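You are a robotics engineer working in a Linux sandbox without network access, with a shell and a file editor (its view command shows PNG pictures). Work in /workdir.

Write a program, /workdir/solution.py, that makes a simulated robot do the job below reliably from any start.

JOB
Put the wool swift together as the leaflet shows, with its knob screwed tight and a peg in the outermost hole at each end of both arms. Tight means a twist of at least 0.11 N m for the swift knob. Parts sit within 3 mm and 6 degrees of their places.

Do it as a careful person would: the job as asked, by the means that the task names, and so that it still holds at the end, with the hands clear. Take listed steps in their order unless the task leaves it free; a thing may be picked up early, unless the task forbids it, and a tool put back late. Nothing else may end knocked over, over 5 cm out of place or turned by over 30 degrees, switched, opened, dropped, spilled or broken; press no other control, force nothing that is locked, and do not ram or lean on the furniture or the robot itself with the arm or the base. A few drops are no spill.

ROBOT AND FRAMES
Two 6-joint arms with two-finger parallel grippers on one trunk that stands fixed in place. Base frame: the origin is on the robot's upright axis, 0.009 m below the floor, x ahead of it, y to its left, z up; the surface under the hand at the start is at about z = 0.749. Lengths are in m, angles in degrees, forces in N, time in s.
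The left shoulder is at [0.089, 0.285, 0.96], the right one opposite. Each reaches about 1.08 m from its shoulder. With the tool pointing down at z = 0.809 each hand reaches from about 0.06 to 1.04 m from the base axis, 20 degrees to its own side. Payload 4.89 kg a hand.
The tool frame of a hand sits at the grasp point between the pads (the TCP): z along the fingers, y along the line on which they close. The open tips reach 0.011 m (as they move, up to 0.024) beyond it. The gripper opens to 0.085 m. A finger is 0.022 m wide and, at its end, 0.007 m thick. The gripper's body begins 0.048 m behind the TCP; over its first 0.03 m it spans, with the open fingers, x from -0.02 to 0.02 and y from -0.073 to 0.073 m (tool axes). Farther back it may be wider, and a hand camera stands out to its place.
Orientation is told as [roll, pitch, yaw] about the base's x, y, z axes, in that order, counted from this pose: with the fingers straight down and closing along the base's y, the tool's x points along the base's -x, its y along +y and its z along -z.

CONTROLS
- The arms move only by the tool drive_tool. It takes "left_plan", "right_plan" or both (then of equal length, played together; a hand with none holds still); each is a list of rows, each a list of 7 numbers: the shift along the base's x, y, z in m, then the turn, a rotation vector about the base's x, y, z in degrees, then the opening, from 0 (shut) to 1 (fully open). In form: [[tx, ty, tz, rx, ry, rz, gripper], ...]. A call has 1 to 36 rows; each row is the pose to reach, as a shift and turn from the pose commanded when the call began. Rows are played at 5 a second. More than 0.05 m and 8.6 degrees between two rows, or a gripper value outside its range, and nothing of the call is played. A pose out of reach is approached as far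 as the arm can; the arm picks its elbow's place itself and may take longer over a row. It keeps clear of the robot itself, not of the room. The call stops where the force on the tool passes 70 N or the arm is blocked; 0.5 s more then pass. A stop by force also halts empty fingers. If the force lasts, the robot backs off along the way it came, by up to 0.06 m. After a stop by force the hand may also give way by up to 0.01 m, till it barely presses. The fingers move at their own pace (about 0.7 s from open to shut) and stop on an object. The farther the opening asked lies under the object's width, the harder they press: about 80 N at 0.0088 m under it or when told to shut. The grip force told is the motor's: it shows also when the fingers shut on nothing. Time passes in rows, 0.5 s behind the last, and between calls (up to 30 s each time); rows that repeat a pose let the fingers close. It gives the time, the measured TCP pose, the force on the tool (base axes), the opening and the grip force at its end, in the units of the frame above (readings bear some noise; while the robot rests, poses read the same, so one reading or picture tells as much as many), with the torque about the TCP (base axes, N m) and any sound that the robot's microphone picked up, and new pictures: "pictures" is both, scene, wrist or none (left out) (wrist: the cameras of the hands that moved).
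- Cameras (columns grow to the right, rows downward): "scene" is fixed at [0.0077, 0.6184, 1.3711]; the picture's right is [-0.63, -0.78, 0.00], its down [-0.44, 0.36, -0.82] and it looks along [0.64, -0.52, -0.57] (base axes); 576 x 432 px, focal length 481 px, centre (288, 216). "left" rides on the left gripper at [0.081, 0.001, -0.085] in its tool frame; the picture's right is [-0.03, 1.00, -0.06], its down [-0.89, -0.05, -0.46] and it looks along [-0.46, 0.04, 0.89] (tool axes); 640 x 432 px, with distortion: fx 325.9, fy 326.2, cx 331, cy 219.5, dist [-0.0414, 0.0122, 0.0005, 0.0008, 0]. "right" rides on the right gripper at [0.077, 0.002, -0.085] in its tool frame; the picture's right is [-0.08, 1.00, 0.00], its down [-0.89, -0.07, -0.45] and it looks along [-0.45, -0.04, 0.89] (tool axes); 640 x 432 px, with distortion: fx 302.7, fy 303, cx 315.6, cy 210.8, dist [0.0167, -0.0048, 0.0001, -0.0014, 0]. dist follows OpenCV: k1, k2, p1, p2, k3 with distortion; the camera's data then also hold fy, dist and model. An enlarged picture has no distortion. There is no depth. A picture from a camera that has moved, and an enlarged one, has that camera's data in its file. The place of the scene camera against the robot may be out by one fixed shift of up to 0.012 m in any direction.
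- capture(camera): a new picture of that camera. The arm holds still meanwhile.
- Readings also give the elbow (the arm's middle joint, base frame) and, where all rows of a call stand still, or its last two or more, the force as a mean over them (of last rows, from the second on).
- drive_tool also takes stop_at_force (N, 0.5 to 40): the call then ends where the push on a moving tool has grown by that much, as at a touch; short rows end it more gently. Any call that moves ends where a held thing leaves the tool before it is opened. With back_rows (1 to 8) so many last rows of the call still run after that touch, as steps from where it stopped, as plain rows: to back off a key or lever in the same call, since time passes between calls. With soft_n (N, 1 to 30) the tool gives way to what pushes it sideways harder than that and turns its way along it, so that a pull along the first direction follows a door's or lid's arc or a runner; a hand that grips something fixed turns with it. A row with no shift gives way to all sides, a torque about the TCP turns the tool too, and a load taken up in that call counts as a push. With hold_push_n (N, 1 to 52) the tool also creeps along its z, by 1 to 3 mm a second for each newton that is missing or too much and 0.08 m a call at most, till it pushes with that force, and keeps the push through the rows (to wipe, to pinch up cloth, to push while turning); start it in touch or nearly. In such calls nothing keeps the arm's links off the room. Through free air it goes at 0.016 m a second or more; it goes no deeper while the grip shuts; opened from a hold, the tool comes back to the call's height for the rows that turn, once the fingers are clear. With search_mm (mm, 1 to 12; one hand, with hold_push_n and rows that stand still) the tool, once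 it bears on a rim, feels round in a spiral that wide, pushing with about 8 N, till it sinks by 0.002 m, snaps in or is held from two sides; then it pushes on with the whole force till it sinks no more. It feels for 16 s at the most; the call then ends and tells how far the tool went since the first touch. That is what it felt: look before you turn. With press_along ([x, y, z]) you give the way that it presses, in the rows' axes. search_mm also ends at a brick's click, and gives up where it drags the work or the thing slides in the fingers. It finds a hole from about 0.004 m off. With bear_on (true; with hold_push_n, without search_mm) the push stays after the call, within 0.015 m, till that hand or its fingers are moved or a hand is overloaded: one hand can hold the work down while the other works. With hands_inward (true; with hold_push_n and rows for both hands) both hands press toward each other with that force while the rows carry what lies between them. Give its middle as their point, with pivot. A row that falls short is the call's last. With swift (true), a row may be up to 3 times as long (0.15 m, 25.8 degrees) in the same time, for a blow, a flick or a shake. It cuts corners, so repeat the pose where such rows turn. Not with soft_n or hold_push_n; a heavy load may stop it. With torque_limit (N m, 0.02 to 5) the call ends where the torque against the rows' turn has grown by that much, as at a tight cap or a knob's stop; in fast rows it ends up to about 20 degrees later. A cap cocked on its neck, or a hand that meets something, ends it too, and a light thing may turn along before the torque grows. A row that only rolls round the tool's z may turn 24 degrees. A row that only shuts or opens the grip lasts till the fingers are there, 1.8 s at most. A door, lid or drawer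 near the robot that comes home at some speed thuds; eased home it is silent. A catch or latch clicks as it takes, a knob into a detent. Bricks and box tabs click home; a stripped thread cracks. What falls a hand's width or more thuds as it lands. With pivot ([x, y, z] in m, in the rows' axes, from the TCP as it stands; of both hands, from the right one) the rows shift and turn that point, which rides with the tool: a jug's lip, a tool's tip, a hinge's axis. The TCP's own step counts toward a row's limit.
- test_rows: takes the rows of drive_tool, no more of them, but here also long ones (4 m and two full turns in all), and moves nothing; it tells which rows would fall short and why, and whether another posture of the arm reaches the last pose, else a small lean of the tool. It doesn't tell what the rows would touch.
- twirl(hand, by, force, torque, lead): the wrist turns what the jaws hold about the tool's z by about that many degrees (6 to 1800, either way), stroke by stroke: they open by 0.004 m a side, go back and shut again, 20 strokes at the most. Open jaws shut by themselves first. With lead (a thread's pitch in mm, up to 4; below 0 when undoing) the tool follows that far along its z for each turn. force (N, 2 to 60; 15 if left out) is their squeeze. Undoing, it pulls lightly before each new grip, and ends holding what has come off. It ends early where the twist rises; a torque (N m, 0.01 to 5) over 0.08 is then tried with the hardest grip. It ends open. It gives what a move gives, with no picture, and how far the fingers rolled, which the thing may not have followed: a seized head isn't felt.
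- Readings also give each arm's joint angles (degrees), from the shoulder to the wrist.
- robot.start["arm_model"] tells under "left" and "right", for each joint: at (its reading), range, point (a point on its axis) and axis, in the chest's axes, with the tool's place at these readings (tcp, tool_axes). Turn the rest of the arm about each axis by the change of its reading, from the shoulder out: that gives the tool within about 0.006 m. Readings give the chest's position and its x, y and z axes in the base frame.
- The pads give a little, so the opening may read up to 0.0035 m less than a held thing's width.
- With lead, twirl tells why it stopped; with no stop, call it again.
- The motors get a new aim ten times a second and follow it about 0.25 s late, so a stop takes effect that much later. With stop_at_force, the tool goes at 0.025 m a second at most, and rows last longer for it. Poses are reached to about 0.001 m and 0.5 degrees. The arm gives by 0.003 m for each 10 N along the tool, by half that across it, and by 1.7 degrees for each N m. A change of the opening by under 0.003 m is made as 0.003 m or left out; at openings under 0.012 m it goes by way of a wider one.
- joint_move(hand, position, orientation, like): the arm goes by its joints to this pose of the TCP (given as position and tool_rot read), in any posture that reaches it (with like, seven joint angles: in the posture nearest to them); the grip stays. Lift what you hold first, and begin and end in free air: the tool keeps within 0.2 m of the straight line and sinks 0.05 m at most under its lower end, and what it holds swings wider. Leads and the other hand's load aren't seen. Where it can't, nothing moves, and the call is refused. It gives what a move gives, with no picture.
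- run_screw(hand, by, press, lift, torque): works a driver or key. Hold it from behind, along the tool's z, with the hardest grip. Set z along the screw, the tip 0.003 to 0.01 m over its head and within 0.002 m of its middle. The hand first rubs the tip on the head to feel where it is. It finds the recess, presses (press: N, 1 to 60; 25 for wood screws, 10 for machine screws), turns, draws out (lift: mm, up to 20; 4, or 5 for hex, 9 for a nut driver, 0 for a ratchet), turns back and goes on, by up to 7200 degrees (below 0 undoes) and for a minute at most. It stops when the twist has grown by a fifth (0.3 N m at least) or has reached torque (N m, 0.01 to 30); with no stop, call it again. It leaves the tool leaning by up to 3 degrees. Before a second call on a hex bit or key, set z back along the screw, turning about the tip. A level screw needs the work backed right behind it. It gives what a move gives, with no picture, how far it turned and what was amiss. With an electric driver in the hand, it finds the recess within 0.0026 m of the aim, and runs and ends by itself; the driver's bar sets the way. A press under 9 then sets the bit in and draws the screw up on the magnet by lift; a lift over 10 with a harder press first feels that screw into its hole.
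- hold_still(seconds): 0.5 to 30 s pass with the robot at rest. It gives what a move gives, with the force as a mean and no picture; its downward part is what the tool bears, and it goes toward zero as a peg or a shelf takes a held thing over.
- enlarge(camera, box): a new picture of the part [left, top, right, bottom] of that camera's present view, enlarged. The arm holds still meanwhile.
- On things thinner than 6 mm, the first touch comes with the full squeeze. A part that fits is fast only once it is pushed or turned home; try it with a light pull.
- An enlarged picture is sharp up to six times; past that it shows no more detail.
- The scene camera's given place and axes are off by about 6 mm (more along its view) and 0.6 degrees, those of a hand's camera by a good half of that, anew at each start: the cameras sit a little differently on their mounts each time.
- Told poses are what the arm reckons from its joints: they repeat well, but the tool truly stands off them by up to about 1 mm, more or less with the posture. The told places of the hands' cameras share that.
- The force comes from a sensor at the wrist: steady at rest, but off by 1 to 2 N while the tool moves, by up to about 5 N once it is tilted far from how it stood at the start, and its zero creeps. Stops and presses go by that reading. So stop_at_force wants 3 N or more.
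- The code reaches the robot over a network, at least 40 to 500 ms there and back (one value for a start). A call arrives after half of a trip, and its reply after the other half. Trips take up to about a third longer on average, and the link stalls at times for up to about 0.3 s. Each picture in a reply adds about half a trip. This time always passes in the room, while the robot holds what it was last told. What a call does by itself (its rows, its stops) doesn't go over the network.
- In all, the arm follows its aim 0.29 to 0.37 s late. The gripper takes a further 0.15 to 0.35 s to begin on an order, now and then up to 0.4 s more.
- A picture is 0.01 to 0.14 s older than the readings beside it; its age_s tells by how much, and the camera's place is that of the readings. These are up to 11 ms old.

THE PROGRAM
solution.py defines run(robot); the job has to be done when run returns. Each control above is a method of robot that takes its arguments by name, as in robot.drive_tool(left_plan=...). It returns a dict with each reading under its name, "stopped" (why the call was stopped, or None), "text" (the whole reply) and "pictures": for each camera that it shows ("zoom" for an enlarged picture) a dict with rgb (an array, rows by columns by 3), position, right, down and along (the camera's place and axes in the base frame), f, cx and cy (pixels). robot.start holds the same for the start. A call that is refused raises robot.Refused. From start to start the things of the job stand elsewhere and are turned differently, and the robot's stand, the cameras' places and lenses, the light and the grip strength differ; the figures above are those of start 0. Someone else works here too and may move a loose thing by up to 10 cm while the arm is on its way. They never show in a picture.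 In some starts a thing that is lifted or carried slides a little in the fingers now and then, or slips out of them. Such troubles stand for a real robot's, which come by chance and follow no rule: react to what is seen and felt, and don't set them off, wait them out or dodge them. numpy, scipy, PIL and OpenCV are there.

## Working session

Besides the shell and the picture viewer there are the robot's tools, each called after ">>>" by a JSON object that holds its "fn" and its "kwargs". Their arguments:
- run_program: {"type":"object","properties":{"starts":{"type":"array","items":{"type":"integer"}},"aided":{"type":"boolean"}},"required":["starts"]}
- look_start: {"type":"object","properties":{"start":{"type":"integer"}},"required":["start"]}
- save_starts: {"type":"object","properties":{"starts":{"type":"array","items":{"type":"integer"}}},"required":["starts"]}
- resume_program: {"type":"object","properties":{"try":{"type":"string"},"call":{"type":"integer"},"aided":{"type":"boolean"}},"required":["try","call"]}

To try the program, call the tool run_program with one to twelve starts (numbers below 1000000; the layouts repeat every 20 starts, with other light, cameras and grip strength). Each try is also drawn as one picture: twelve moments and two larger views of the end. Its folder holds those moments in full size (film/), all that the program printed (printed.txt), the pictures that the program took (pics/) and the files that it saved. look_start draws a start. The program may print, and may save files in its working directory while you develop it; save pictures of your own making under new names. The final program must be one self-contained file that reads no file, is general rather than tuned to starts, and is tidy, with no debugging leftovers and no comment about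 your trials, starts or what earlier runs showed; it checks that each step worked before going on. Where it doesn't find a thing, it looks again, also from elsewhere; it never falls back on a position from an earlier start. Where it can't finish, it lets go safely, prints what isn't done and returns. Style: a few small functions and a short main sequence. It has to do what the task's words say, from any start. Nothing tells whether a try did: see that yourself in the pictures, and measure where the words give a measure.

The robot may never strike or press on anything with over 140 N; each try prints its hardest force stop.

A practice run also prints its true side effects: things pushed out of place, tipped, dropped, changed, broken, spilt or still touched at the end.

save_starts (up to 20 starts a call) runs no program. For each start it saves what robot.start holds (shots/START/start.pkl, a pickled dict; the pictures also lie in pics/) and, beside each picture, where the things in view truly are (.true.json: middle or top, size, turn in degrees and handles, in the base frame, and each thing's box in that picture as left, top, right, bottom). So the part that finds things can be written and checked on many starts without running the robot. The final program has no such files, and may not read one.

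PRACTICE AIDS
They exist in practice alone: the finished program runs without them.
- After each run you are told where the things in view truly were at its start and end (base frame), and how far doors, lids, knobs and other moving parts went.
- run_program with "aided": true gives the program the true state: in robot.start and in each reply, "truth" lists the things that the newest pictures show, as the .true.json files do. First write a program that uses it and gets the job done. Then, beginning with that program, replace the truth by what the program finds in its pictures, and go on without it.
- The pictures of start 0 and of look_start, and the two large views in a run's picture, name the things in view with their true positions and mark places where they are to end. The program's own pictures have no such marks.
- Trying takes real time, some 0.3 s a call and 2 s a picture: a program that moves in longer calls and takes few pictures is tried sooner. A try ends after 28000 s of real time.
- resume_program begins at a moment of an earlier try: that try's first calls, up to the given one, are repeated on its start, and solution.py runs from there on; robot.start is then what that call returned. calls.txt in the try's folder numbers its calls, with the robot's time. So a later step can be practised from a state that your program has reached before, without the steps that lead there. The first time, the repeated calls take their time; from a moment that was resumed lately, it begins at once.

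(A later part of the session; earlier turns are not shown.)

```bash
cd /workdir && cat src/d_map.py src/e_hand.py
```

```text
# ---------------------------------------------------------------- the table from above

CELL = 2 * MM
GRID = np.dstack(np.meshgrid(np.arange(0.28, 1.12, CELL), np.arange(-0.84, 0.84, CELL), 0.0, indexing="ij"))


def table_colours(view, z, step=1):
    """The view laid on the level z, as log colours less the table's own, and a weight for each cell."""
    points = GRID[::step, ::step] + z * UP
    pixels, rays = view.project(points), points - view.eye
    seen = view.shows(pixels, 10)
    colours = np.log(sample(view.rgb, pixels) + np.float32(8))
    central = colours[seen & (span(points - GRID.mean((0, 1))) < 0.45)]
    greenest = central[np.argsort(central[:, 0] - central[:, 1])[:len(central) // 2]]
    return colours - np.median(greenest, 0), seen * (rays[..., 2] / np.linalg.norm(rays, axis=2)) ** 12


def blend(layers, weights):
    return np.einsum("vij...,vij->ij...", layers, weights / (np.sum(weights, 0) + 1e-9))


def table_outline(red, seen):
    green = ndimage.binary_opening(seen & (red < 0.08), iterations=2)
    labels = ndimage.label(green)[0]
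    areas = np.bincount(labels[green], minlength=1)
    cells = np.argwhere((areas >= 0.15 * areas.max())[labels])
    return cv2.fillConvexPoly(np.zeros(red.shape), cv2.convexHull(cells[:, ::-1]), 1) > 0


def parts_level(views):
    """The level at which the views of the things on the table agree best."""
    def disagreement(z):
        colours, weights = map(np.array, zip(*(table_colours(view, z, 3) for view in views)))
        reds, weights = colours[..., 0] - colours[..., 1], (weights > 0.01) * 1.0
        red = blend(reds, weights)
        table = ndimage.binary_erosion(table_outline(red, weights.any(0)), iterations=4)
        return blend(abs(reds - red), weights)[table].mean()
    return min(np.arange(0.72, 0.80, 0.004), key=disagreement)


def colour_layers(mosaic, table):
    """How far each cell has the colours of the kit. What is beyond the table counts as wood."""
    def ramp(values, low, high):
        return np.clip((values - low) / (high - low), 0, 1)
    red, green, blue = np.moveaxis(mosaic, 2, 0)
    wood = ramp((red - blue) / np.clip(ndimage.maximum_filter(red - blue, 9), 0.3, 0.6), 0.35, 0.75)
    dark = ramp(-green, 0.05, 0.8)
    layers = {"wood": np.maximum(wood, ~table), "brown": wood * dark, "white": (1 - wood) * ramp(blue, 0, 0.8),
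              "black": (1 - wood) * dark * ramp(red - green, 0, 0.12)}
    return {name: ndimage.gaussian_filter(layer, 0.7) for name, layer in layers.items()}


def template(kind):
    """How a thing shows from above: weighted groups of points (mm) in the map's layers."""
    half, side, _ = np.divide(SIZES[kind], 2)

    def grid(xs, ys):
        return np.array([(x, y, 0) for x in xs for y in ys])

    def circles(*shares):
        return np.concatenate([ring(share * half, 0, 16)[:, 0] for share in shares])
    colour = {"washer": "white", "knob": "black"}.get(kind.split()[-1], "brown")
    if kind == "washer":
        return [(colour, circles(0.55, 0.8), 1), (colour, circles(0.06, 1.2, 1.25, 1.3), -1)]
    if kind in ("spacer", "knob"):
        return [(colour, circles(0.45, 0.75), 1), (colour, circles(1.45), -1)]
    along, across = np.linspace(-0.95, 0.95, 14) * half, np.array([-0.6, 0, 0.6]) * side
    body, beside = ("wood", -0.7) if colour == "brown" else (colour, -1.3)
    return [(body, grid(along, across), 1), (body, grid(along, (-side - 6, side + 6)), beside),
            (body, grid((4 - half, half - 4), across), 0.3), (body, grid((-4 - half, half + 4), across), -0.3),
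            (colour, grid(along, across), -0.3 if kind in BARS else 0.3)]


def on_map(layer, places, points, yaw):
    """The layer's values at points that are turned by the yaw and laid round each of the places."""
    cells = ((places - GRID[0, 0]) / CELL)[:, None, 1::-1] + (points @ spin(yaw * UP).T / CELL)[:, 1::-1]
    return sample(layer, cells)[..., 0]


def outside(things, places, margin):
    """Those of the places that lie neither under nor over one of the things."""
    for thing in things:
        places = places[thing.distance(places) > margin]
    return places


class TableMap:
    """A mosaic of the table top at the height z, in which things are found by colour and outline."""

    def __init__(self, views, z):
        colours, weights = map(np.array, zip(*(table_colours(view, z + 0.015) for view in views)))
        mosaic = blend(colours, weights)
        table = table_outline(mosaic[..., 0] - mosaic[..., 1], weights.any(0))
        self.z, self.layers = z, colour_layers(mosaic, table)
        self.inland = ndimage.distance_transform_edt(ndimage.binary_erosion(table)) * CELL
        smooth = ndimage.gaussian_filter(colours, (0, 1, 1, 0))
        edges = np.linalg.norm(np.hypot(*np.gradient(smooth, axis=(1, 2))), axis=3) > 0.05
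        agreed = blend(ndimage.maximum_filter(edges, (1, 9, 9)), (weights > 0) * 1.0) > 0.7
        self.busy = GRID[::2, ::2][((agreed | (self.layers["wood"] > 0.5)) & (self.inland > 0.02))[::2, ::2]]

    def clutter(self, things):
        """Points on walls round whatever else stands on the table, such as the leaflet."""
        mask = np.zeros(GRID[::2, ::2].shape[:2], bool)
        mask[tuple(np.rint((outside(things, self.busy, 0.03) - GRID[0, 0]) / CELL / 2).astype(int).T[:2])] = True
        mask = ndimage.binary_opening(ndimage.binary_closing(mask, iterations=2), np.ones((8, 8)))
        rim = GRID[::2, ::2][mask & ~ndimage.binary_erosion(mask)]
        return (rim[:, None] + np.arange(self.z, self.z + 0.15, 0.015)[:, None] * UP).reshape(-1, 3)

    def find(self, kind, places, scales, known=()):
        """The best match for this kind of thing near one of the places, apart from the known things."""
        groups, (length, width, height) = template(kind), SIZES[kind]
        unknown = np.all([thing.distance(GRID) > 0.002 + 0.3 * np.clip(thing.pos[2] - self.z - 0.025, 0, 0.06)
                          for thing in known], 0)
        layers = {name: layer * unknown for name, layer in self.layers.items()}

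        def match(yaw, scale):
            scores = sum(weight * on_map(layers[layer], places, points * scale * MM, yaw).mean(1)
                         for layer, points, weight in groups)
            return scores.max(), np.argmax(scores), yaw, scale
        trials = product(range(0, 180, 4 if length > width else 180), scales[:1])
        for reach, turn in ((0.15 * length * MM, 1.0), (0.004, 0.3), (0, 0)):
            self.score, index, yaw, scale = max(match(*trial) for trial in trials)
            thing = Thing(kind, places[index], spin(yaw * UP), scale)
            places = thing.placed(box_points((-reach, -0.004, 0), (reach, 0.004, 0), CELL))
            trials = product(yaw + turn * np.arange(-3, 4), scales)
        return thing.raised(self.z + height * thing.mm)


# ---------------------------------------------------------------- hands

LENS = np.array([-0.08, 0.0, 0.085])    # roughly, in the tool's axes, whose z is taken to point up
WRIST = 0.242                           # behind the TCP


class Hand:
    """An arm with its gripper and camera, and the thing that it holds."""

    def __init__(self, robot, side):
        self.robot, self.side = robot, side
        self.shoulder = np.add(robot.start["arm_model"][side]["point"][0], robot.start["chest position"])
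        self.sign = np.sign(self.shoulder[1])
        self.mount, self.opening, self.shut, self.held = np.zeros(6), FULL_OPENING, False, None
        self.read(robot.start)
        self.first_tool, self.first_view = self.tool, View(robot.start["pictures"][side], self.mount)

    def read(self, reply):
        pos, rot, self.width, self.force, self.torque = (np.array(reply[f"{self.side}_{name}"]) for name in (
            "position", "tool_rot", "width", "ft_force", "wrist_torque"))
        tool = Thing("tool", pos, axes(*rot))
        self.held, self.tool = self.held and self.held.moved_with(self.tool, tool), tool

    def spare_reach(self, places, axis=UP):
        """How much farther out than these places the tool could go."""
        wrist = places + WRIST * axis - self.shoulder
        return np.hypot(np.sqrt(0.817 ** 2 - wrist[..., 2] ** 2) + 0.1, 0.133) - 0.006 - span(wrist)

    def easy_yaw(self, pos):
        """The tool's yaw at this place with the wrist in the middle of its range."""
        out = pos - self.shoulder
        return bearing(out) + self.sign * np.degrees(np.arcsin(0.133 / span(out)))

    def coordinates(self, tool):
        roll, pitch, yaw = Rotation.from_matrix(tool.rot).as_euler("xyz", degrees=True)
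        middle = self.easy_yaw(tool.pos)
        return np.array([*tool.pos, roll, pitch, middle + np.clip(wrap(yaw - middle), -174, 174)])

    def drive(self, rows, **options):
        """Play rows of shifts and turns, and tell whether they were stopped."""
        plan = [[*map(float, row), 0 if self.shut else float(self.opening / FULL_OPENING)] for row in rows]
        reply = self.robot.drive_tool(**{f"{self.side}_plan": plan}, **options)
        self.read(reply)
        if self.held and (self.width < 0.7 * self.held.size[1] or "left the tool" in str(reply["stopped"])):
            lost, self.held = self.held, None
            raise Slip(f"the {lost.kind} slipped out of the fingers")
        return bool(reply["stopped"])

    def way_to(self, tool, step):
        """The straight way to a pose, bent inwards where it would lead out of reach."""
        start, end = self.coordinates(self.tool), self.coordinates(tool)
        count = int(max(np.linalg.norm((end - start)[:3]) / step, np.linalg.norm((end - start)[3:]) / 7.5)) + 1
        way = np.linspace(start, end, count + 1)[[*range(count + 1), count]]
        out = (way[1:, :3] - self.shoulder) * (1, 1, 0)
        spare = self.spare_reach(way[1:, :3], Rotation.from_euler("xyz", way[1:, 3:], degrees=True).apply(UP))
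        way[1:, :3] += out * (np.minimum(spare, 0) / span(out))[:, None]
        return way

    def sweep(self, tool):
        """Points that the gripper and its load pass on the way to a pose."""
        points = box_points((-0.1, -0.05, 0), (0.01, 0.05, 0), 0.02)
        if self.held:
            points = np.vstack([points, self.tool.local(self.held.bulk())])
        return np.array([row[:3] + points @ axes(*row[3:]).T for row in self.way_to(tool, 0.02)])

    def go(self, tool, step=0.04, **options):
        way = self.way_to(tool, step)
        per_call = 36 if np.ptp(way[:, 5]) < 160 else 20
        for first in range(0, len(way) - 1, per_call):
            leg = way[first:first + per_call + 1]
            turns = Rotation.from_euler("xyz", leg[:, 3:], degrees=True)
            rows = np.hstack([leg[:, :3] - leg[0, :3], (turns * turns[0].inv()).as_rotvec(degrees=True)])
            if self.drive(rows[1:], **options):
                if "stop_at_force" not in options:
                    raise Trouble(f"the {self.side} hand was blocked")
                return True
        return False

    def feel_to(self, tool, force=5, step=0.003):
        """Move slowly to a pose, and tell whether something was touched on the way."""
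        return self.go(tool, step, stop_at_force=force)

    def swing(self, angle, about, step, **options):
        """Turn about an upright axis through a point."""
        angles = np.linspace(0, angle, int(abs(angle) / step) + 2)[1:]
        pivot = ((about - self.tool.pos) * (1, 1, 0)).tolist()
        return self.drive(np.outer(angles, np.eye(6)[5]), pivot=pivot, **options)

    def aim(self, target, tolerance):
        """Shift the held thing till its lower end is over the point that target() gives.

        The arm lands a little off each time and leaves out very small moves, so each correction goes
        by way of a step aside. Lastly it is told to be where it is, or it may yet jump on the way down.
        """
        for count in range(1, 30):
            miss = (target() - self.held.base) * (1, 1, 0)
            if span(miss) + 0.5 * MM / count < tolerance:
                self.drive([(*(miss / count - miss), 0, 0, 0)])
                return
            self.drive([(*(miss / count + (aside, 0, 0)), 0, 0, 0) for aside in (0.006, 0.006, 0, 0)])

    def shut_on(self, thing):
        """Grip a thing. The pads square it up between them, but leave its pitch as it is."""
        self.shut = True
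        self.drive(np.zeros((4, 6)))
        if abs(self.width - thing.size[1]) > 4.5 * MM:
            raise Trouble(f"the fingers did not close on the {thing.kind}")
        pitch = Rotation.from_matrix(self.tool.rot.T @ thing.rot).as_rotvec(degrees=True) * (0, 1, 0)
        place = self.tool.placed(self.tool.local(thing.pos) * (1, 0, 1))
        self.held = replace(thing, pos=place, rot=self.tool.rot @ spin(pitch))

    def release(self):
        self.shut, self.held = False, None
        self.drive(np.zeros((4, 6)))

    def bringing(self, goal):
        """The tool's pose that brings the held thing to the goal."""
        return self.tool.moved_with(self.held, goal)

    def rise(self, z):
        if self.tool.pos[2] < z - 0.003:
            self.go(self.tool.raised(z - self.tool.pos[2]), 0.025)

    def park(self):
        home = Thing("tool", np.array([0.42, 0.6 * self.sign, 1.08]), np.eye(3))
        if np.linalg.norm(home.pos - self.tool.pos) > 0.02:
            self.rise(1.03)
            self.go(home)

    def look(self, thing):
        """A close-up of a thing."""
        frames = {"spindle": (0, 15), "peg": (50, 35), "fallen peg": (8, 65), **dict.fromkeys(BARS, (8, 50))}
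        depth, radius = frames.get(thing.kind, (8, 35))
        point = self.first_tool.placed(self.tool.local(thing.placed(-depth * MM * UP)))
        middle = np.array(self.first_view.rgb.shape[1::-1]) / 2
        half = middle * np.clip(radius * self.first_view.pixels_per_mm(point) / middle[1], 1 / 6, 1)
        centre = np.clip(self.first_view.project(point), half, 2 * middle - half)
        box = [int(value) for value in (*(centre - half), *(centre + half))]
        return View(self.robot.enlarge(camera=self.side, box=box)["pictures"]["zoom"], self.mount)

    def overview(self):
        """The camera's whole picture, down to where the fingers begin."""
        view = View(self.robot.capture(camera=self.side)["pictures"][self.side], self.mount)
        tips = self.tool.placed(np.array([(-0.012, y, -0.015) for y in (-0.05, 0.05)]))
        view.rgb = view.rgb[:int(view.project(tips)[:, 1].min())]
        return view


def grip_pose(thing):
    """The tool as it holds a thing across its y axis."""
    tip_height = {"washer": -1, "spacer": 12, "knob": 4.5}.get(thing.kind, 3.5) * MM
    height = -PAD_TOP - PEG_HEAD * thing.mm if thing.kind == "peg" else FINGER_TIP + tip_height - thing.size[2]
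    return Thing("tool", thing.placed(np.array([43 * (thing.kind in BARS) * thing.mm, 0, height])), thing.rot)


def gripper_bulk(tool, thing):
    """Points that fill the gripper as it is opened round a thing, the camera with its line of sight, and the wrist."""
    half = thing.size[1] / 2 + FINGER_GAP
    boxes = [((-0.011, -half - 0.008, -FINGER_TIP), (0.011, half + 0.008, 0.014)),
             ((-0.015, -half - 0.026, 0.02), (0.015, half + 0.026, 0.048)),
             ((-0.02, -0.07, 0.055), (0.02, 0.07, 0.08)), ((-0.11, -0.03, 0.068), (-0.06, 0.03, 0.09)),
             ((-0.038, -0.04, 0.1), (0.038, 0.04, 0.18)), ((-0.08, -0.11, 0.22), (0.08, 0.11, 0.26))]
    points = tool.placed(np.concatenate([box_points(low, high, 0.011) for low, high in boxes]))
    return np.concatenate([points, np.linspace(thing.pos, tool.placed(LENS), 12)])


def viewpoint(point, rot, distance, side):
    """A tool pose from which the camera sees a point past the fingers, from that far above it."""
    return Thing("tool", point + rot @ (np.array([-0.3, side, 1]) * distance - LENS), rot)


def calibrate(hand, end):
    """Find how the camera sits on the hand from looks at an arm's end, and return that end."""
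    views, pixels, values = [], [], np.zeros(9)

    def misses(trial):
        hand.mount[:] = trial[:6]
        hole = end.pos + trial[6:] * MM
        gaps = [(view.project(hole) - pixel) / view.pixels_per_mm(hole) for view, pixel in zip(views, pixels)]
        return np.concatenate([np.ravel(gaps) / 0.12, trial / (4, 4, 4, 0.4, 0.4, 0.4, 8, 8, 8)])
    for roll, yaw, distance, side in ((0, 0, 0.42, 0), (0, 0, 0.27, 0.6), (-25, 0, 0.29, 0), (0, 85, 0.24, 0),
                                      (0, 0, 0.23, 0), (0, -85, 0.24, 0), (25, 0, 0.29, 0), (0, 0, 0.27, -0.6)):
        guess = replace(end, pos=end.pos + values[6:] * MM)
        hand.go(viewpoint(guess.pos, axes(roll, 0, yaw), distance, side))
        views.append(hand.look(guess))
        pixels.append(views[-1].project(measure(views[-1:], guess, shift=(6, 6, 0), turn=(0, 0, 1), scale=2).pos))
        values = least_squares(misses, values).x
    if abs(misses(values)[:-9]).max() > 10:
        hand.mount[:] = 0
        raise Trouble("the looks at an arm's end did not agree")
    return measure(views, guess, shift=(1, 1, 1), turn=(0, 0, 1), scale=2)
```

```bash
cd /workdir && cat src/f_bench.py src/g_handling.py
```

```text
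# ---------------------------------------------------------------- what lies where

class Bench:
    """The hands, the table, the things on it, and the parts that are already in the swift."""

    def __init__(self, robot):
        self.hands = [Hand(robot, "left"), Hand(robot, "right")]
        self.swift, self.loose, self.mistaken, self.tight = [], [], [], False
        self.level = self.scale = self.map = self.clutter = self.room = self.taken_from = None

    @property
    def spindle(self):
        return self.swift[0].beside("spindle", z=SIZES["spindle"][2])

    def lying(self, *kinds):
        return [thing for thing in self.loose if thing.kind in kinds]

    def forget(self, thing):
        self.loose = [other for other in self.loose if other is not thing]

    def shift_swift(self, before, after, first=0):
        self.swift[first:] = [part.moved_with(before, after) for part in self.swift[first:]]

    def find(self, kind):
        """The best match on the map, in reach, that is neither a known thing nor an earlier mistake."""
        places = self.map.busy
        reach = np.max([hand.spare_reach(places + self.level * UP) for hand in self.hands], 0)
        if not np.any(reach > -0.05):
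            raise Trouble(f"no {kind} was seen")
        known = [thing for thing in self.swift + self.loose if thing.kind != "washer rest" or "washer" not in kind]
        known += [thing for thing in self.mistaken if thing.kind == kind]
        scales = [self.scale] if self.scale else np.arange(0.88, 1.14, 0.015)
        thing = self.map.find(kind, places[reach > -0.05], scales, known)
        return thing.beside(kind, z=WASHER_POST * (kind == "washer"))


def overviews(hands, aside):
    """Pictures of the whole table."""
    views = []
    for hand in hands:
        hand.park()
    for hand in hands:
        for x, y, pitch in ((0.46, 0.45, 6), (0.46, 0.15, 6), (0.62, 0.15, 0),
                            (0.76, 0.15, -14), (0.76, 0.45, -14), (0.62, 0.45, 0)):
            hand.go(Thing("tool", np.array([x, y * hand.sign + aside, 1.14]), axes(0, pitch, 0)))
            views.append(hand.overview())
        hand.park()
    return views


def take_bearings(bench, views):
    """Calibrate both cameras, which also gives the table's height and the kit's scale."""
    bench.level = parts_level(views) - 0.01
    bench.map = TableMap(views, bench.level)
    bench.loose = []
    for kind in ARMS:
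        bench.loose.append(bench.find(kind))
    ends, seen = [end for arm in bench.loose for end in arm_ends(arm)], []
    for hand in bench.hands:
        seen.append(calibrate(hand, min(ends, key=lambda end: abs(hand.spare_reach(end.pos) - 0.3))))
        hand.park()
    bench.level, bench.scale = np.mean([(end.base[2], end.scale) for end in seen], 0)


def find_parts(bench):
    """Find the parts that are not yet in the swift, and what they stand on. The plainest come first."""
    order = (*ARMS, *FEET, "peg block", "washer", "spacer", "knob")
    for kind in sorted((*STACK[len(bench.swift):], "peg block"), key=order.index):
        bench.loose.append(bench.find(kind))
        if len(bench.lying("washer")) == 2 and not bench.lying("washer rest"):
            one, other = (washer.pos for washer in bench.lying("washer"))
            rest = Thing("washer rest", (one + other) / 2, spin(bearing(one - other) * UP), bench.scale)
            bench.loose.append(rest.standing_at(bench.level))
    block = bench.lying("peg block")[0]
    bench.loose += [block.beside("peg", x, SIZES["peg"][2]).turned(30) for x in (-75, -25, 25, 75)]


def follow_arms(bench, views):
    """Find how far the arms on the swift have turned."""
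    arms = [part for part in bench.swift if part.kind in ARMS]
    if arms:
        found = TableMap(views, arms[0].base[2]).find("lower arm", arms[0].pos * [(1, 1, 0)], [bench.scale])
        turned = arms[0].turned(wrap(found.yaw - arms[0].yaw, 180 / len(arms)))
        bench.shift_swift(arms[0], turned, STACK.index("lower arm"))


def survey(bench, aside):
    """Map the table anew. The pictures are taken so far aside from their usual places."""
    views = overviews(bench.hands, aside)
    if not bench.scale:
        take_bearings(bench, views)
    bench.map, bench.loose = TableMap(views, bench.level), bench.lying("washer rest")
    if len(bench.swift) == 1:
        bench.swift.clear()
    follow_arms(bench, views)
    find_parts(bench)
    bench.mistaken.clear()
    bench.clutter = bench.map.clutter(bench.swift + bench.loose)
    bench.room = np.minimum(cKDTree(bench.clutter[:, :2]).query(GRID[..., :2], distance_upper_bound=0.3)[0], 0.3)


def arm_ends(arm):
    return [arm.turned(angle).beside("arm end", PEG_CIRCLE) for angle in (0, 180)]


# ---------------------------------------------------------------- planning

def ways_round(thing):
    """The turns of a thing that make no difference to it and suit the fingers."""
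    step = {"spacer": 15, "washer": 15, "knob": 45}.get(thing.kind, 180)
    return [replace(thing, rot=thing.rot @ spin(angle * UP)) for angle in range(0, 360, step)]


def strain(hand, tool):
    """How awkward a pose is for the arm and its wrist. Leaning towards the shoulder brings the forearm low."""
    spare = hand.spare_reach(tool.pos + 0.03 * UP, tool.rot[:, 2])
    wrist = abs(wrap(tool.yaw - hand.easy_yaw(tool.pos)))
    inward = -tool.rot[:, 2] @ heading(hand.easy_yaw(tool.pos))
    return max(0, 2 - 200 * spare) ** 2 + max(0, wrist - 155) - spare + wrist / 300 + 5 * max(0, inward)


def awkwardness(bench, part):
    """A function that rates a hand's hold on the part, in some pose, by the room round it and the strain."""
    others = [thing.bulk() for thing in bench.swift + bench.loose if thing is not part]
    obstacles = cKDTree(np.concatenate([bench.clutter, *others]))

    def cost(hand, pose, tool=None):
        tool = tool or grip_pose(pose)
        gaps = obstacles.query(gripper_bulk(tool, pose), distance_upper_bound=0.02)[0]
        return np.sum(np.clip(1 - gaps / 0.02, 0, 1) ** 3) + strain(hand, tool)
    return cost


def plan_grip(bench, part, seat=None):
    """The hand, and the ways round, in which a part is best taken and put on its seat."""
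    cost = awkwardness(bench, part)
    plans = [(hand, *(min(ways_round(pose), key=partial(cost, hand)) for pose in (part, seat or part)))
             for hand in bench.hands]
    return min(plans, key=lambda plan: sum(cost(plan[0], way) for way in plan[1:]))


def seats(foot):
    """The place of each part of the stack, given the spindle foot."""
    tops = np.cumsum([SIZES[kind][2] * (kind not in (*FEET, "upper arm")) for kind in STACK])
    turns = {"cross foot": 90, "lower arm": 45, "upper arm": 135}
    return [foot.beside(kind, z=top).turned(turns.get(kind, 0)) for kind, top in zip(STACK, tops)]


def margins(bar):
    """The things that must not lie under or beside this bar of the swift, with the extra room that they need."""
    if bar.kind in ARMS:
        wanted = {"upper arm": 0.005, "washer": 0.035, "knob": 0.035, "peg": 0.018}
    else:
        wanted = dict.fromkeys((*STACK[2:], "washer rest", "peg block"), 0) | {"cross foot": 0.008, "knob": 0.01}
    return {kind: margin for kind, margin in wanted.items() if kind != bar.kind and bar.kind in BARS}


def lack(room):
    """A cost that rises steeply as the room to spare runs out. Moving a part costs about 1."""
    return np.exp(2 - room / 0.006)


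def crowding(room, places, bar):
    """For each place, the lack of room round the bar if it lay there."""
    axis = np.linspace(-0.5, 0.5, 25)[:, None] * (bar.size[0] - bar.size[1] / 2, 0, 0)
    return lack(on_map(room, places, axis, bar.yaw).min(1) - bar.size[1] / 2)


def best_pose(bench, part, hands, cost):
    """The pose of a part on the table that costs least, of those in reach of the hands."""
    places = np.vstack([part.pos, GRID[::4, ::4][bench.map.inland[::4, ::4] > 0.03] + part.pos[2] * UP])
    spare = np.min([hand.spare_reach(places + 0.15 * UP) for hand in hands], 0)
    places, spare, turns = places[spare > 0], spare[spare > 0], np.arange(-90, 90, 5)
    way = span(places - part.pos) + abs(turns[:, None]) / 500
    costs = [cost(places, part.turned(turn)) for turn in turns] + lack(spare - 0.03) + way + (way > 0)
    turn, place = np.unravel_index(np.argmin(costs), costs.shape)
    if costs.min() > 300:
        raise Trouble(f"there is no room for the {part.kind}")
    return replace(part.turned(turns[turn]), pos=places[place])


def choose_site(bench, foot):
    """A pose for the spindle foot with room for the swift, its holes in reach and few parts in the way."""
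    rooms = {thing: thing.distance(GRID) for thing in bench.loose}
    hand = max(bench.hands, key=lambda each: each.spare_reach(bench.lying("peg block")[0].pos))

    def costs(places, pose):
        yield crowding(np.min([rooms[peg] for peg in bench.lying("peg")], 0) - 0.09, places, pose.beside("knob"))
        for bar in seats(pose):
            for thing in bench.lying(*margins(bar)):
                cost = crowding(rooms[thing] - margins(bar)[thing.kind], places, bar)
                yield np.minimum(cost, 1) if thing.kind in (*BARS, "spacer", "knob") else cost
            if bar.kind in FEET:
                yield crowding(np.minimum(bench.room, bench.map.inland + 0.015), places, bar)
            if bar.kind in ARMS:
                yield crowding(bench.room - 0.01, places, bar)
                yield from (lack(hand.spare_reach(places + end.raised(0.11).pos - pose.pos)) for end in arm_ends(bar))
    return best_pose(bench, foot, bench.hands, lambda places, pose: sum(costs(places, pose)))


def in_the_way(bench, seat):
    return [thing for thing in bench.lying(*margins(seat)) if thing.kind in STACK
            and crowding(thing.distance(GRID) - margins(seat)[thing.kind], seat.pos[None], seat)[0] > 1.5]


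def free_place(bench, part, hand, site):
    """The nearest pose for a part that is clear of all things and of the swift that is to stand on the site."""
    rooms = [thing.distance(GRID) - 0.01 for thing in bench.loose + bench.swift if thing is not part]
    rooms += [thing.distance(GRID) - 0.06 for thing in bench.lying("peg")]
    rooms += [bar.distance(GRID) - margins(bar)[part.kind] for bar in seats(site) if part.kind in margins(bar)]
    room = np.min([bench.room - 0.05, bench.map.inland + 0.005, *rooms], 0)
    return best_pose(bench, part, [hand], lambda places, pose: crowding(room, places, pose))


def open_place(bench, hand):
    """The place on the table where this hand has most room to lean."""
    places = GRID + bench.level * UP
    rooms = [thing.distance(places) - (thing.pos[2] - bench.level) for thing in bench.loose + bench.swift]
    rooms += [bench.room - 0.18, bench.map.inland - 0.04, hand.spare_reach(places) - 0.15]
    return places.reshape(-1, 3)[np.argmax(np.min(rooms, 0))]


# ---------------------------------------------------------------- handling parts

# Shifts (mm) along and across the fingers and turns (degrees) to try where a part catches.
WIGGLES = [(0, 0, 0), (0.5, 0, 0.7), (-0.5, 0, -0.7), (0, 0.5, 1.4), (0, -0.5, -1.4),
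           (1.1, 0, 0), (-1.1, 0, 0), (0, 1.1, 0), (0, -1.1, 0)]


def travel(bench, hand, pose, ray=UP):
    """Move to where a ray from a pose is high enough to pass over the kit, and if need be over the leaflet."""
    for other in bench.hands:
        if other is not hand:
            other.park()
    hang = np.linalg.norm(hand.tool.pos - hand.held.base) + 0.01 if hand.held else FINGER_TIP
    for top in (max(thing.pos[2] for thing in bench.loose + bench.swift), bench.level + 0.25):
        goal = replace(pose, pos=pose.pos + ray * (top + hang + 0.02 - pose.pos[2]))
        if on_map(bench.room, np.zeros((1, 3)), hand.sweep(goal)[:, ::3].reshape(-1, 3), 0).min() > 0.02:
            break
    hand.rise(goal.pos[2])
    hand.go(goal)


def descend(hand, pose):
    if hand.feel_to(pose, step=0.005):
        raise Trouble(f"the {hand.side} hand met something on its way down")


def side_view(bench, hand, thing, yaw, side):
    near, far = (viewpoint(thing.pos, spin(yaw * UP), distance, 0.3 * side) for distance in (0, 1))
    travel(bench, hand, near, far.pos - near.pos)
    return hand.look(thing)


def side_views(bench, hand, thing, yaw):
    """Two close-ups of a thing, which together also tell its height."""
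    return [side_view(bench, hand, thing, yaw, side) for side in (-1, 1)]


def yaw_doubt(thing):
    """How far a thing may be turned from where it is expected, as far as that shows."""
    return 0, 0, 15 if thing.kind == "knob" else 1.5 * (thing.kind in BARS)


def look_alikes(kind):
    return next(kinds for kinds in (FEET, ARMS, [kind]) if kind in kinds)


def resting(bench, part, place, tilt, yaw):
    """The part as it rests on the table with its middle over a place and its top tilted away from the yaw."""
    part = replace(part, rot=axes(0, -tilt, yaw))
    part = replace(part, pos=part.pos + place - part.middle)
    return part.raised(bench.level - part.bulk()[:, 2].min())


def crooked(views, peg):
    """A peg that has dropped back askew into its hole, and how well the views show that."""
    rots = [axes(0, -18, yaw) for yaw in range(0, 360, 30)]
    guesses = [replace(peg, pos=peg.pos + (rot[:, 2] - UP) * peg.size[2] + 6 * MM * UP, rot=rot) for rot in rots]
    peg, support = best_fit(views, guesses, shift=(6, 6, 2), turn=(4, 4, 0))
    return peg.pitched(), support


def identify(bench, thing, seat=None):
    """Measure a thing that the map shows, and tell it from its twin. None if it is not there."""
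    hand, way, _ = plan_grip(bench, thing, seat)
    views = side_views(bench, hand, thing, way.yaw)
    guesses = [replace(thing, kind=kind) for kind in look_alikes(thing.kind)]
    if thing.kind in ("washer", "knob"):
        guesses.append(resting(bench, thing, thing.pos, 180 * (thing.kind == "knob"), 0))
    part, support = best_fit(views, guesses, shift=(5 if thing.kind in STACK else 8, 4, 1), turn=yaw_doubt(thing))
    if thing.kind == "peg" and support < 0.5:
        part, support = crooked(views, thing)
    bench.forget(thing)
    if support < (0.35 if part.kind in BARS else 0.43) or part.tilt > 90:
        bench.mistaken += [thing] * (thing.kind in STACK)
        return None
    for twin in bench.lying(part.kind):
        twin.kind = thing.kind
    bench.loose.append(part)
    return part


def locate(bench, kind, seat=None):
    """The loose part of this kind that lies nearest to the swift."""
    def rank(thing):
        return thing.kind != kind, min((other.distance(thing.pos) for other in bench.swift), default=0)
    for thing in sorted(bench.lying(*look_alikes(kind)), key=rank):
        part = identify(bench, thing, seat)
        if part and part.kind == kind:
            return part
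    return recover(bench, kind)


def reach_round(bench, hand, part):
    """Bring the open fingers round a part, making sure that it is still there. Returns it as last seen."""
    tool = grip_pose(part)
    hand.opening = part.size[1] + 2 * FINGER_GAP
    travel(bench, hand, tool)
    descend(hand, tool.raised(part.pos[2] + FINGER_TIP + 0.012 - tool.pos[2]))
    part = measure([hand.look(part)], part, shift=(2, 2, 0), turn=yaw_doubt(part))
    descend(hand, grip_pose(part))
    return part


def fetch(bench, part, seat):
    """Take a loose part. Returns the hand that holds it, and the seat turned to suit that hand."""
    hand, way, seat = plan_grip(bench, part, seat)
    hand.shut_on(reach_round(bench, hand, way))
    bench.forget(part)
    bench.taken_from = hand.held
    return hand, seat


def check_hold(hand):
    """Measure how the part sits in the fingers. It counts as having slid only if that fits clearly better."""
    part, views = hand.held, [hand.look(hand.held)]
    firm, support = fit(part, views, (2, 0.5, 1), (0.5, 1.5 * (part.kind not in BARS), 0.3))
    sunk = [part.raised(-depth) for depth in (0, 0.01, 0.02) if depth < part.size[2]]
    slid, rival = best_fit(views, sunk, shift=(7, 0.5, 6), turn=(0.5, 7, 0.3))
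    hand.held = (part, firm, slid)[np.argmax([0.3, support, rival - 0.12])]


def poise(hand, entry):
    """Bring the held part, however it sits in the fingers, to a little above the pose in which it enters its place."""
    descend(hand, hand.bringing(entry.raised(0.03)))
    check_hold(hand)
    descend(hand, hand.bringing(entry.raised(0.012)))


def lower(hand, z):
    """Lower the held part till it rests, and tell whether its lower end got down to the height z."""
    gap, before = hand.held.base[2] - z, np.inf
    with suppress(Slip):
        while 2.5 * MM < gap < before - 2 * MM:
            hand.feel_to(hand.tool.raised(-gap - 5 * MM))
            gap, before = hand.held.base[2] - z, gap
    return gap < 5 * MM or not hand.held


def put(bench, hand, seat, z):
    """Lower the held part on to its seat, over or into something that begins at the height z."""
    travel(bench, hand, hand.bringing(seat))
    for x, y, turn in WIGGLES:
        entry = seat.standing_at(z).changed(np.array([x, y, 0, 0, 0, turn, 0]))
        poise(hand, entry)
        hand.aim(lambda: entry.base, 0.55 * MM)
        if lower(hand, seat.base[2]):
            return
        hand.rise(hand.bringing(entry).pos[2] + 0.03)
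    raise Trouble(f"the {seat.kind} did not go down to its place")


def set_down(bench, hand, place):
    """Put the held part on the table, or back on its rest."""
    put(bench, hand, place, place.base[2] + (TENON * place.mm if place.kind == "peg" else 0.003))
    hand.release()
    bench.loose.append(place)


def clear_way(bench, seat, site):
    """Set aside the parts that lie where a bar of the swift has to go."""
    for thing in in_the_way(bench, seat):
        part = identify(bench, thing)
        if not part:
            raise Trouble(f"the {thing.kind} is no longer where it was")
        set_down(bench, *fetch(bench, part, free_place(bench, part, plan_grip(bench, part)[0], site)))


def let_go(bench):
    """Put back what a hand still holds, or failing that lay it down where it is, and open the fingers."""
    for hand in bench.hands:
        if hand.held:
            with suppress(Trouble):
                set_down(bench, hand, bench.taken_from)
        if hand.held:
            lower(hand, bench.level)
        hand.release()
```

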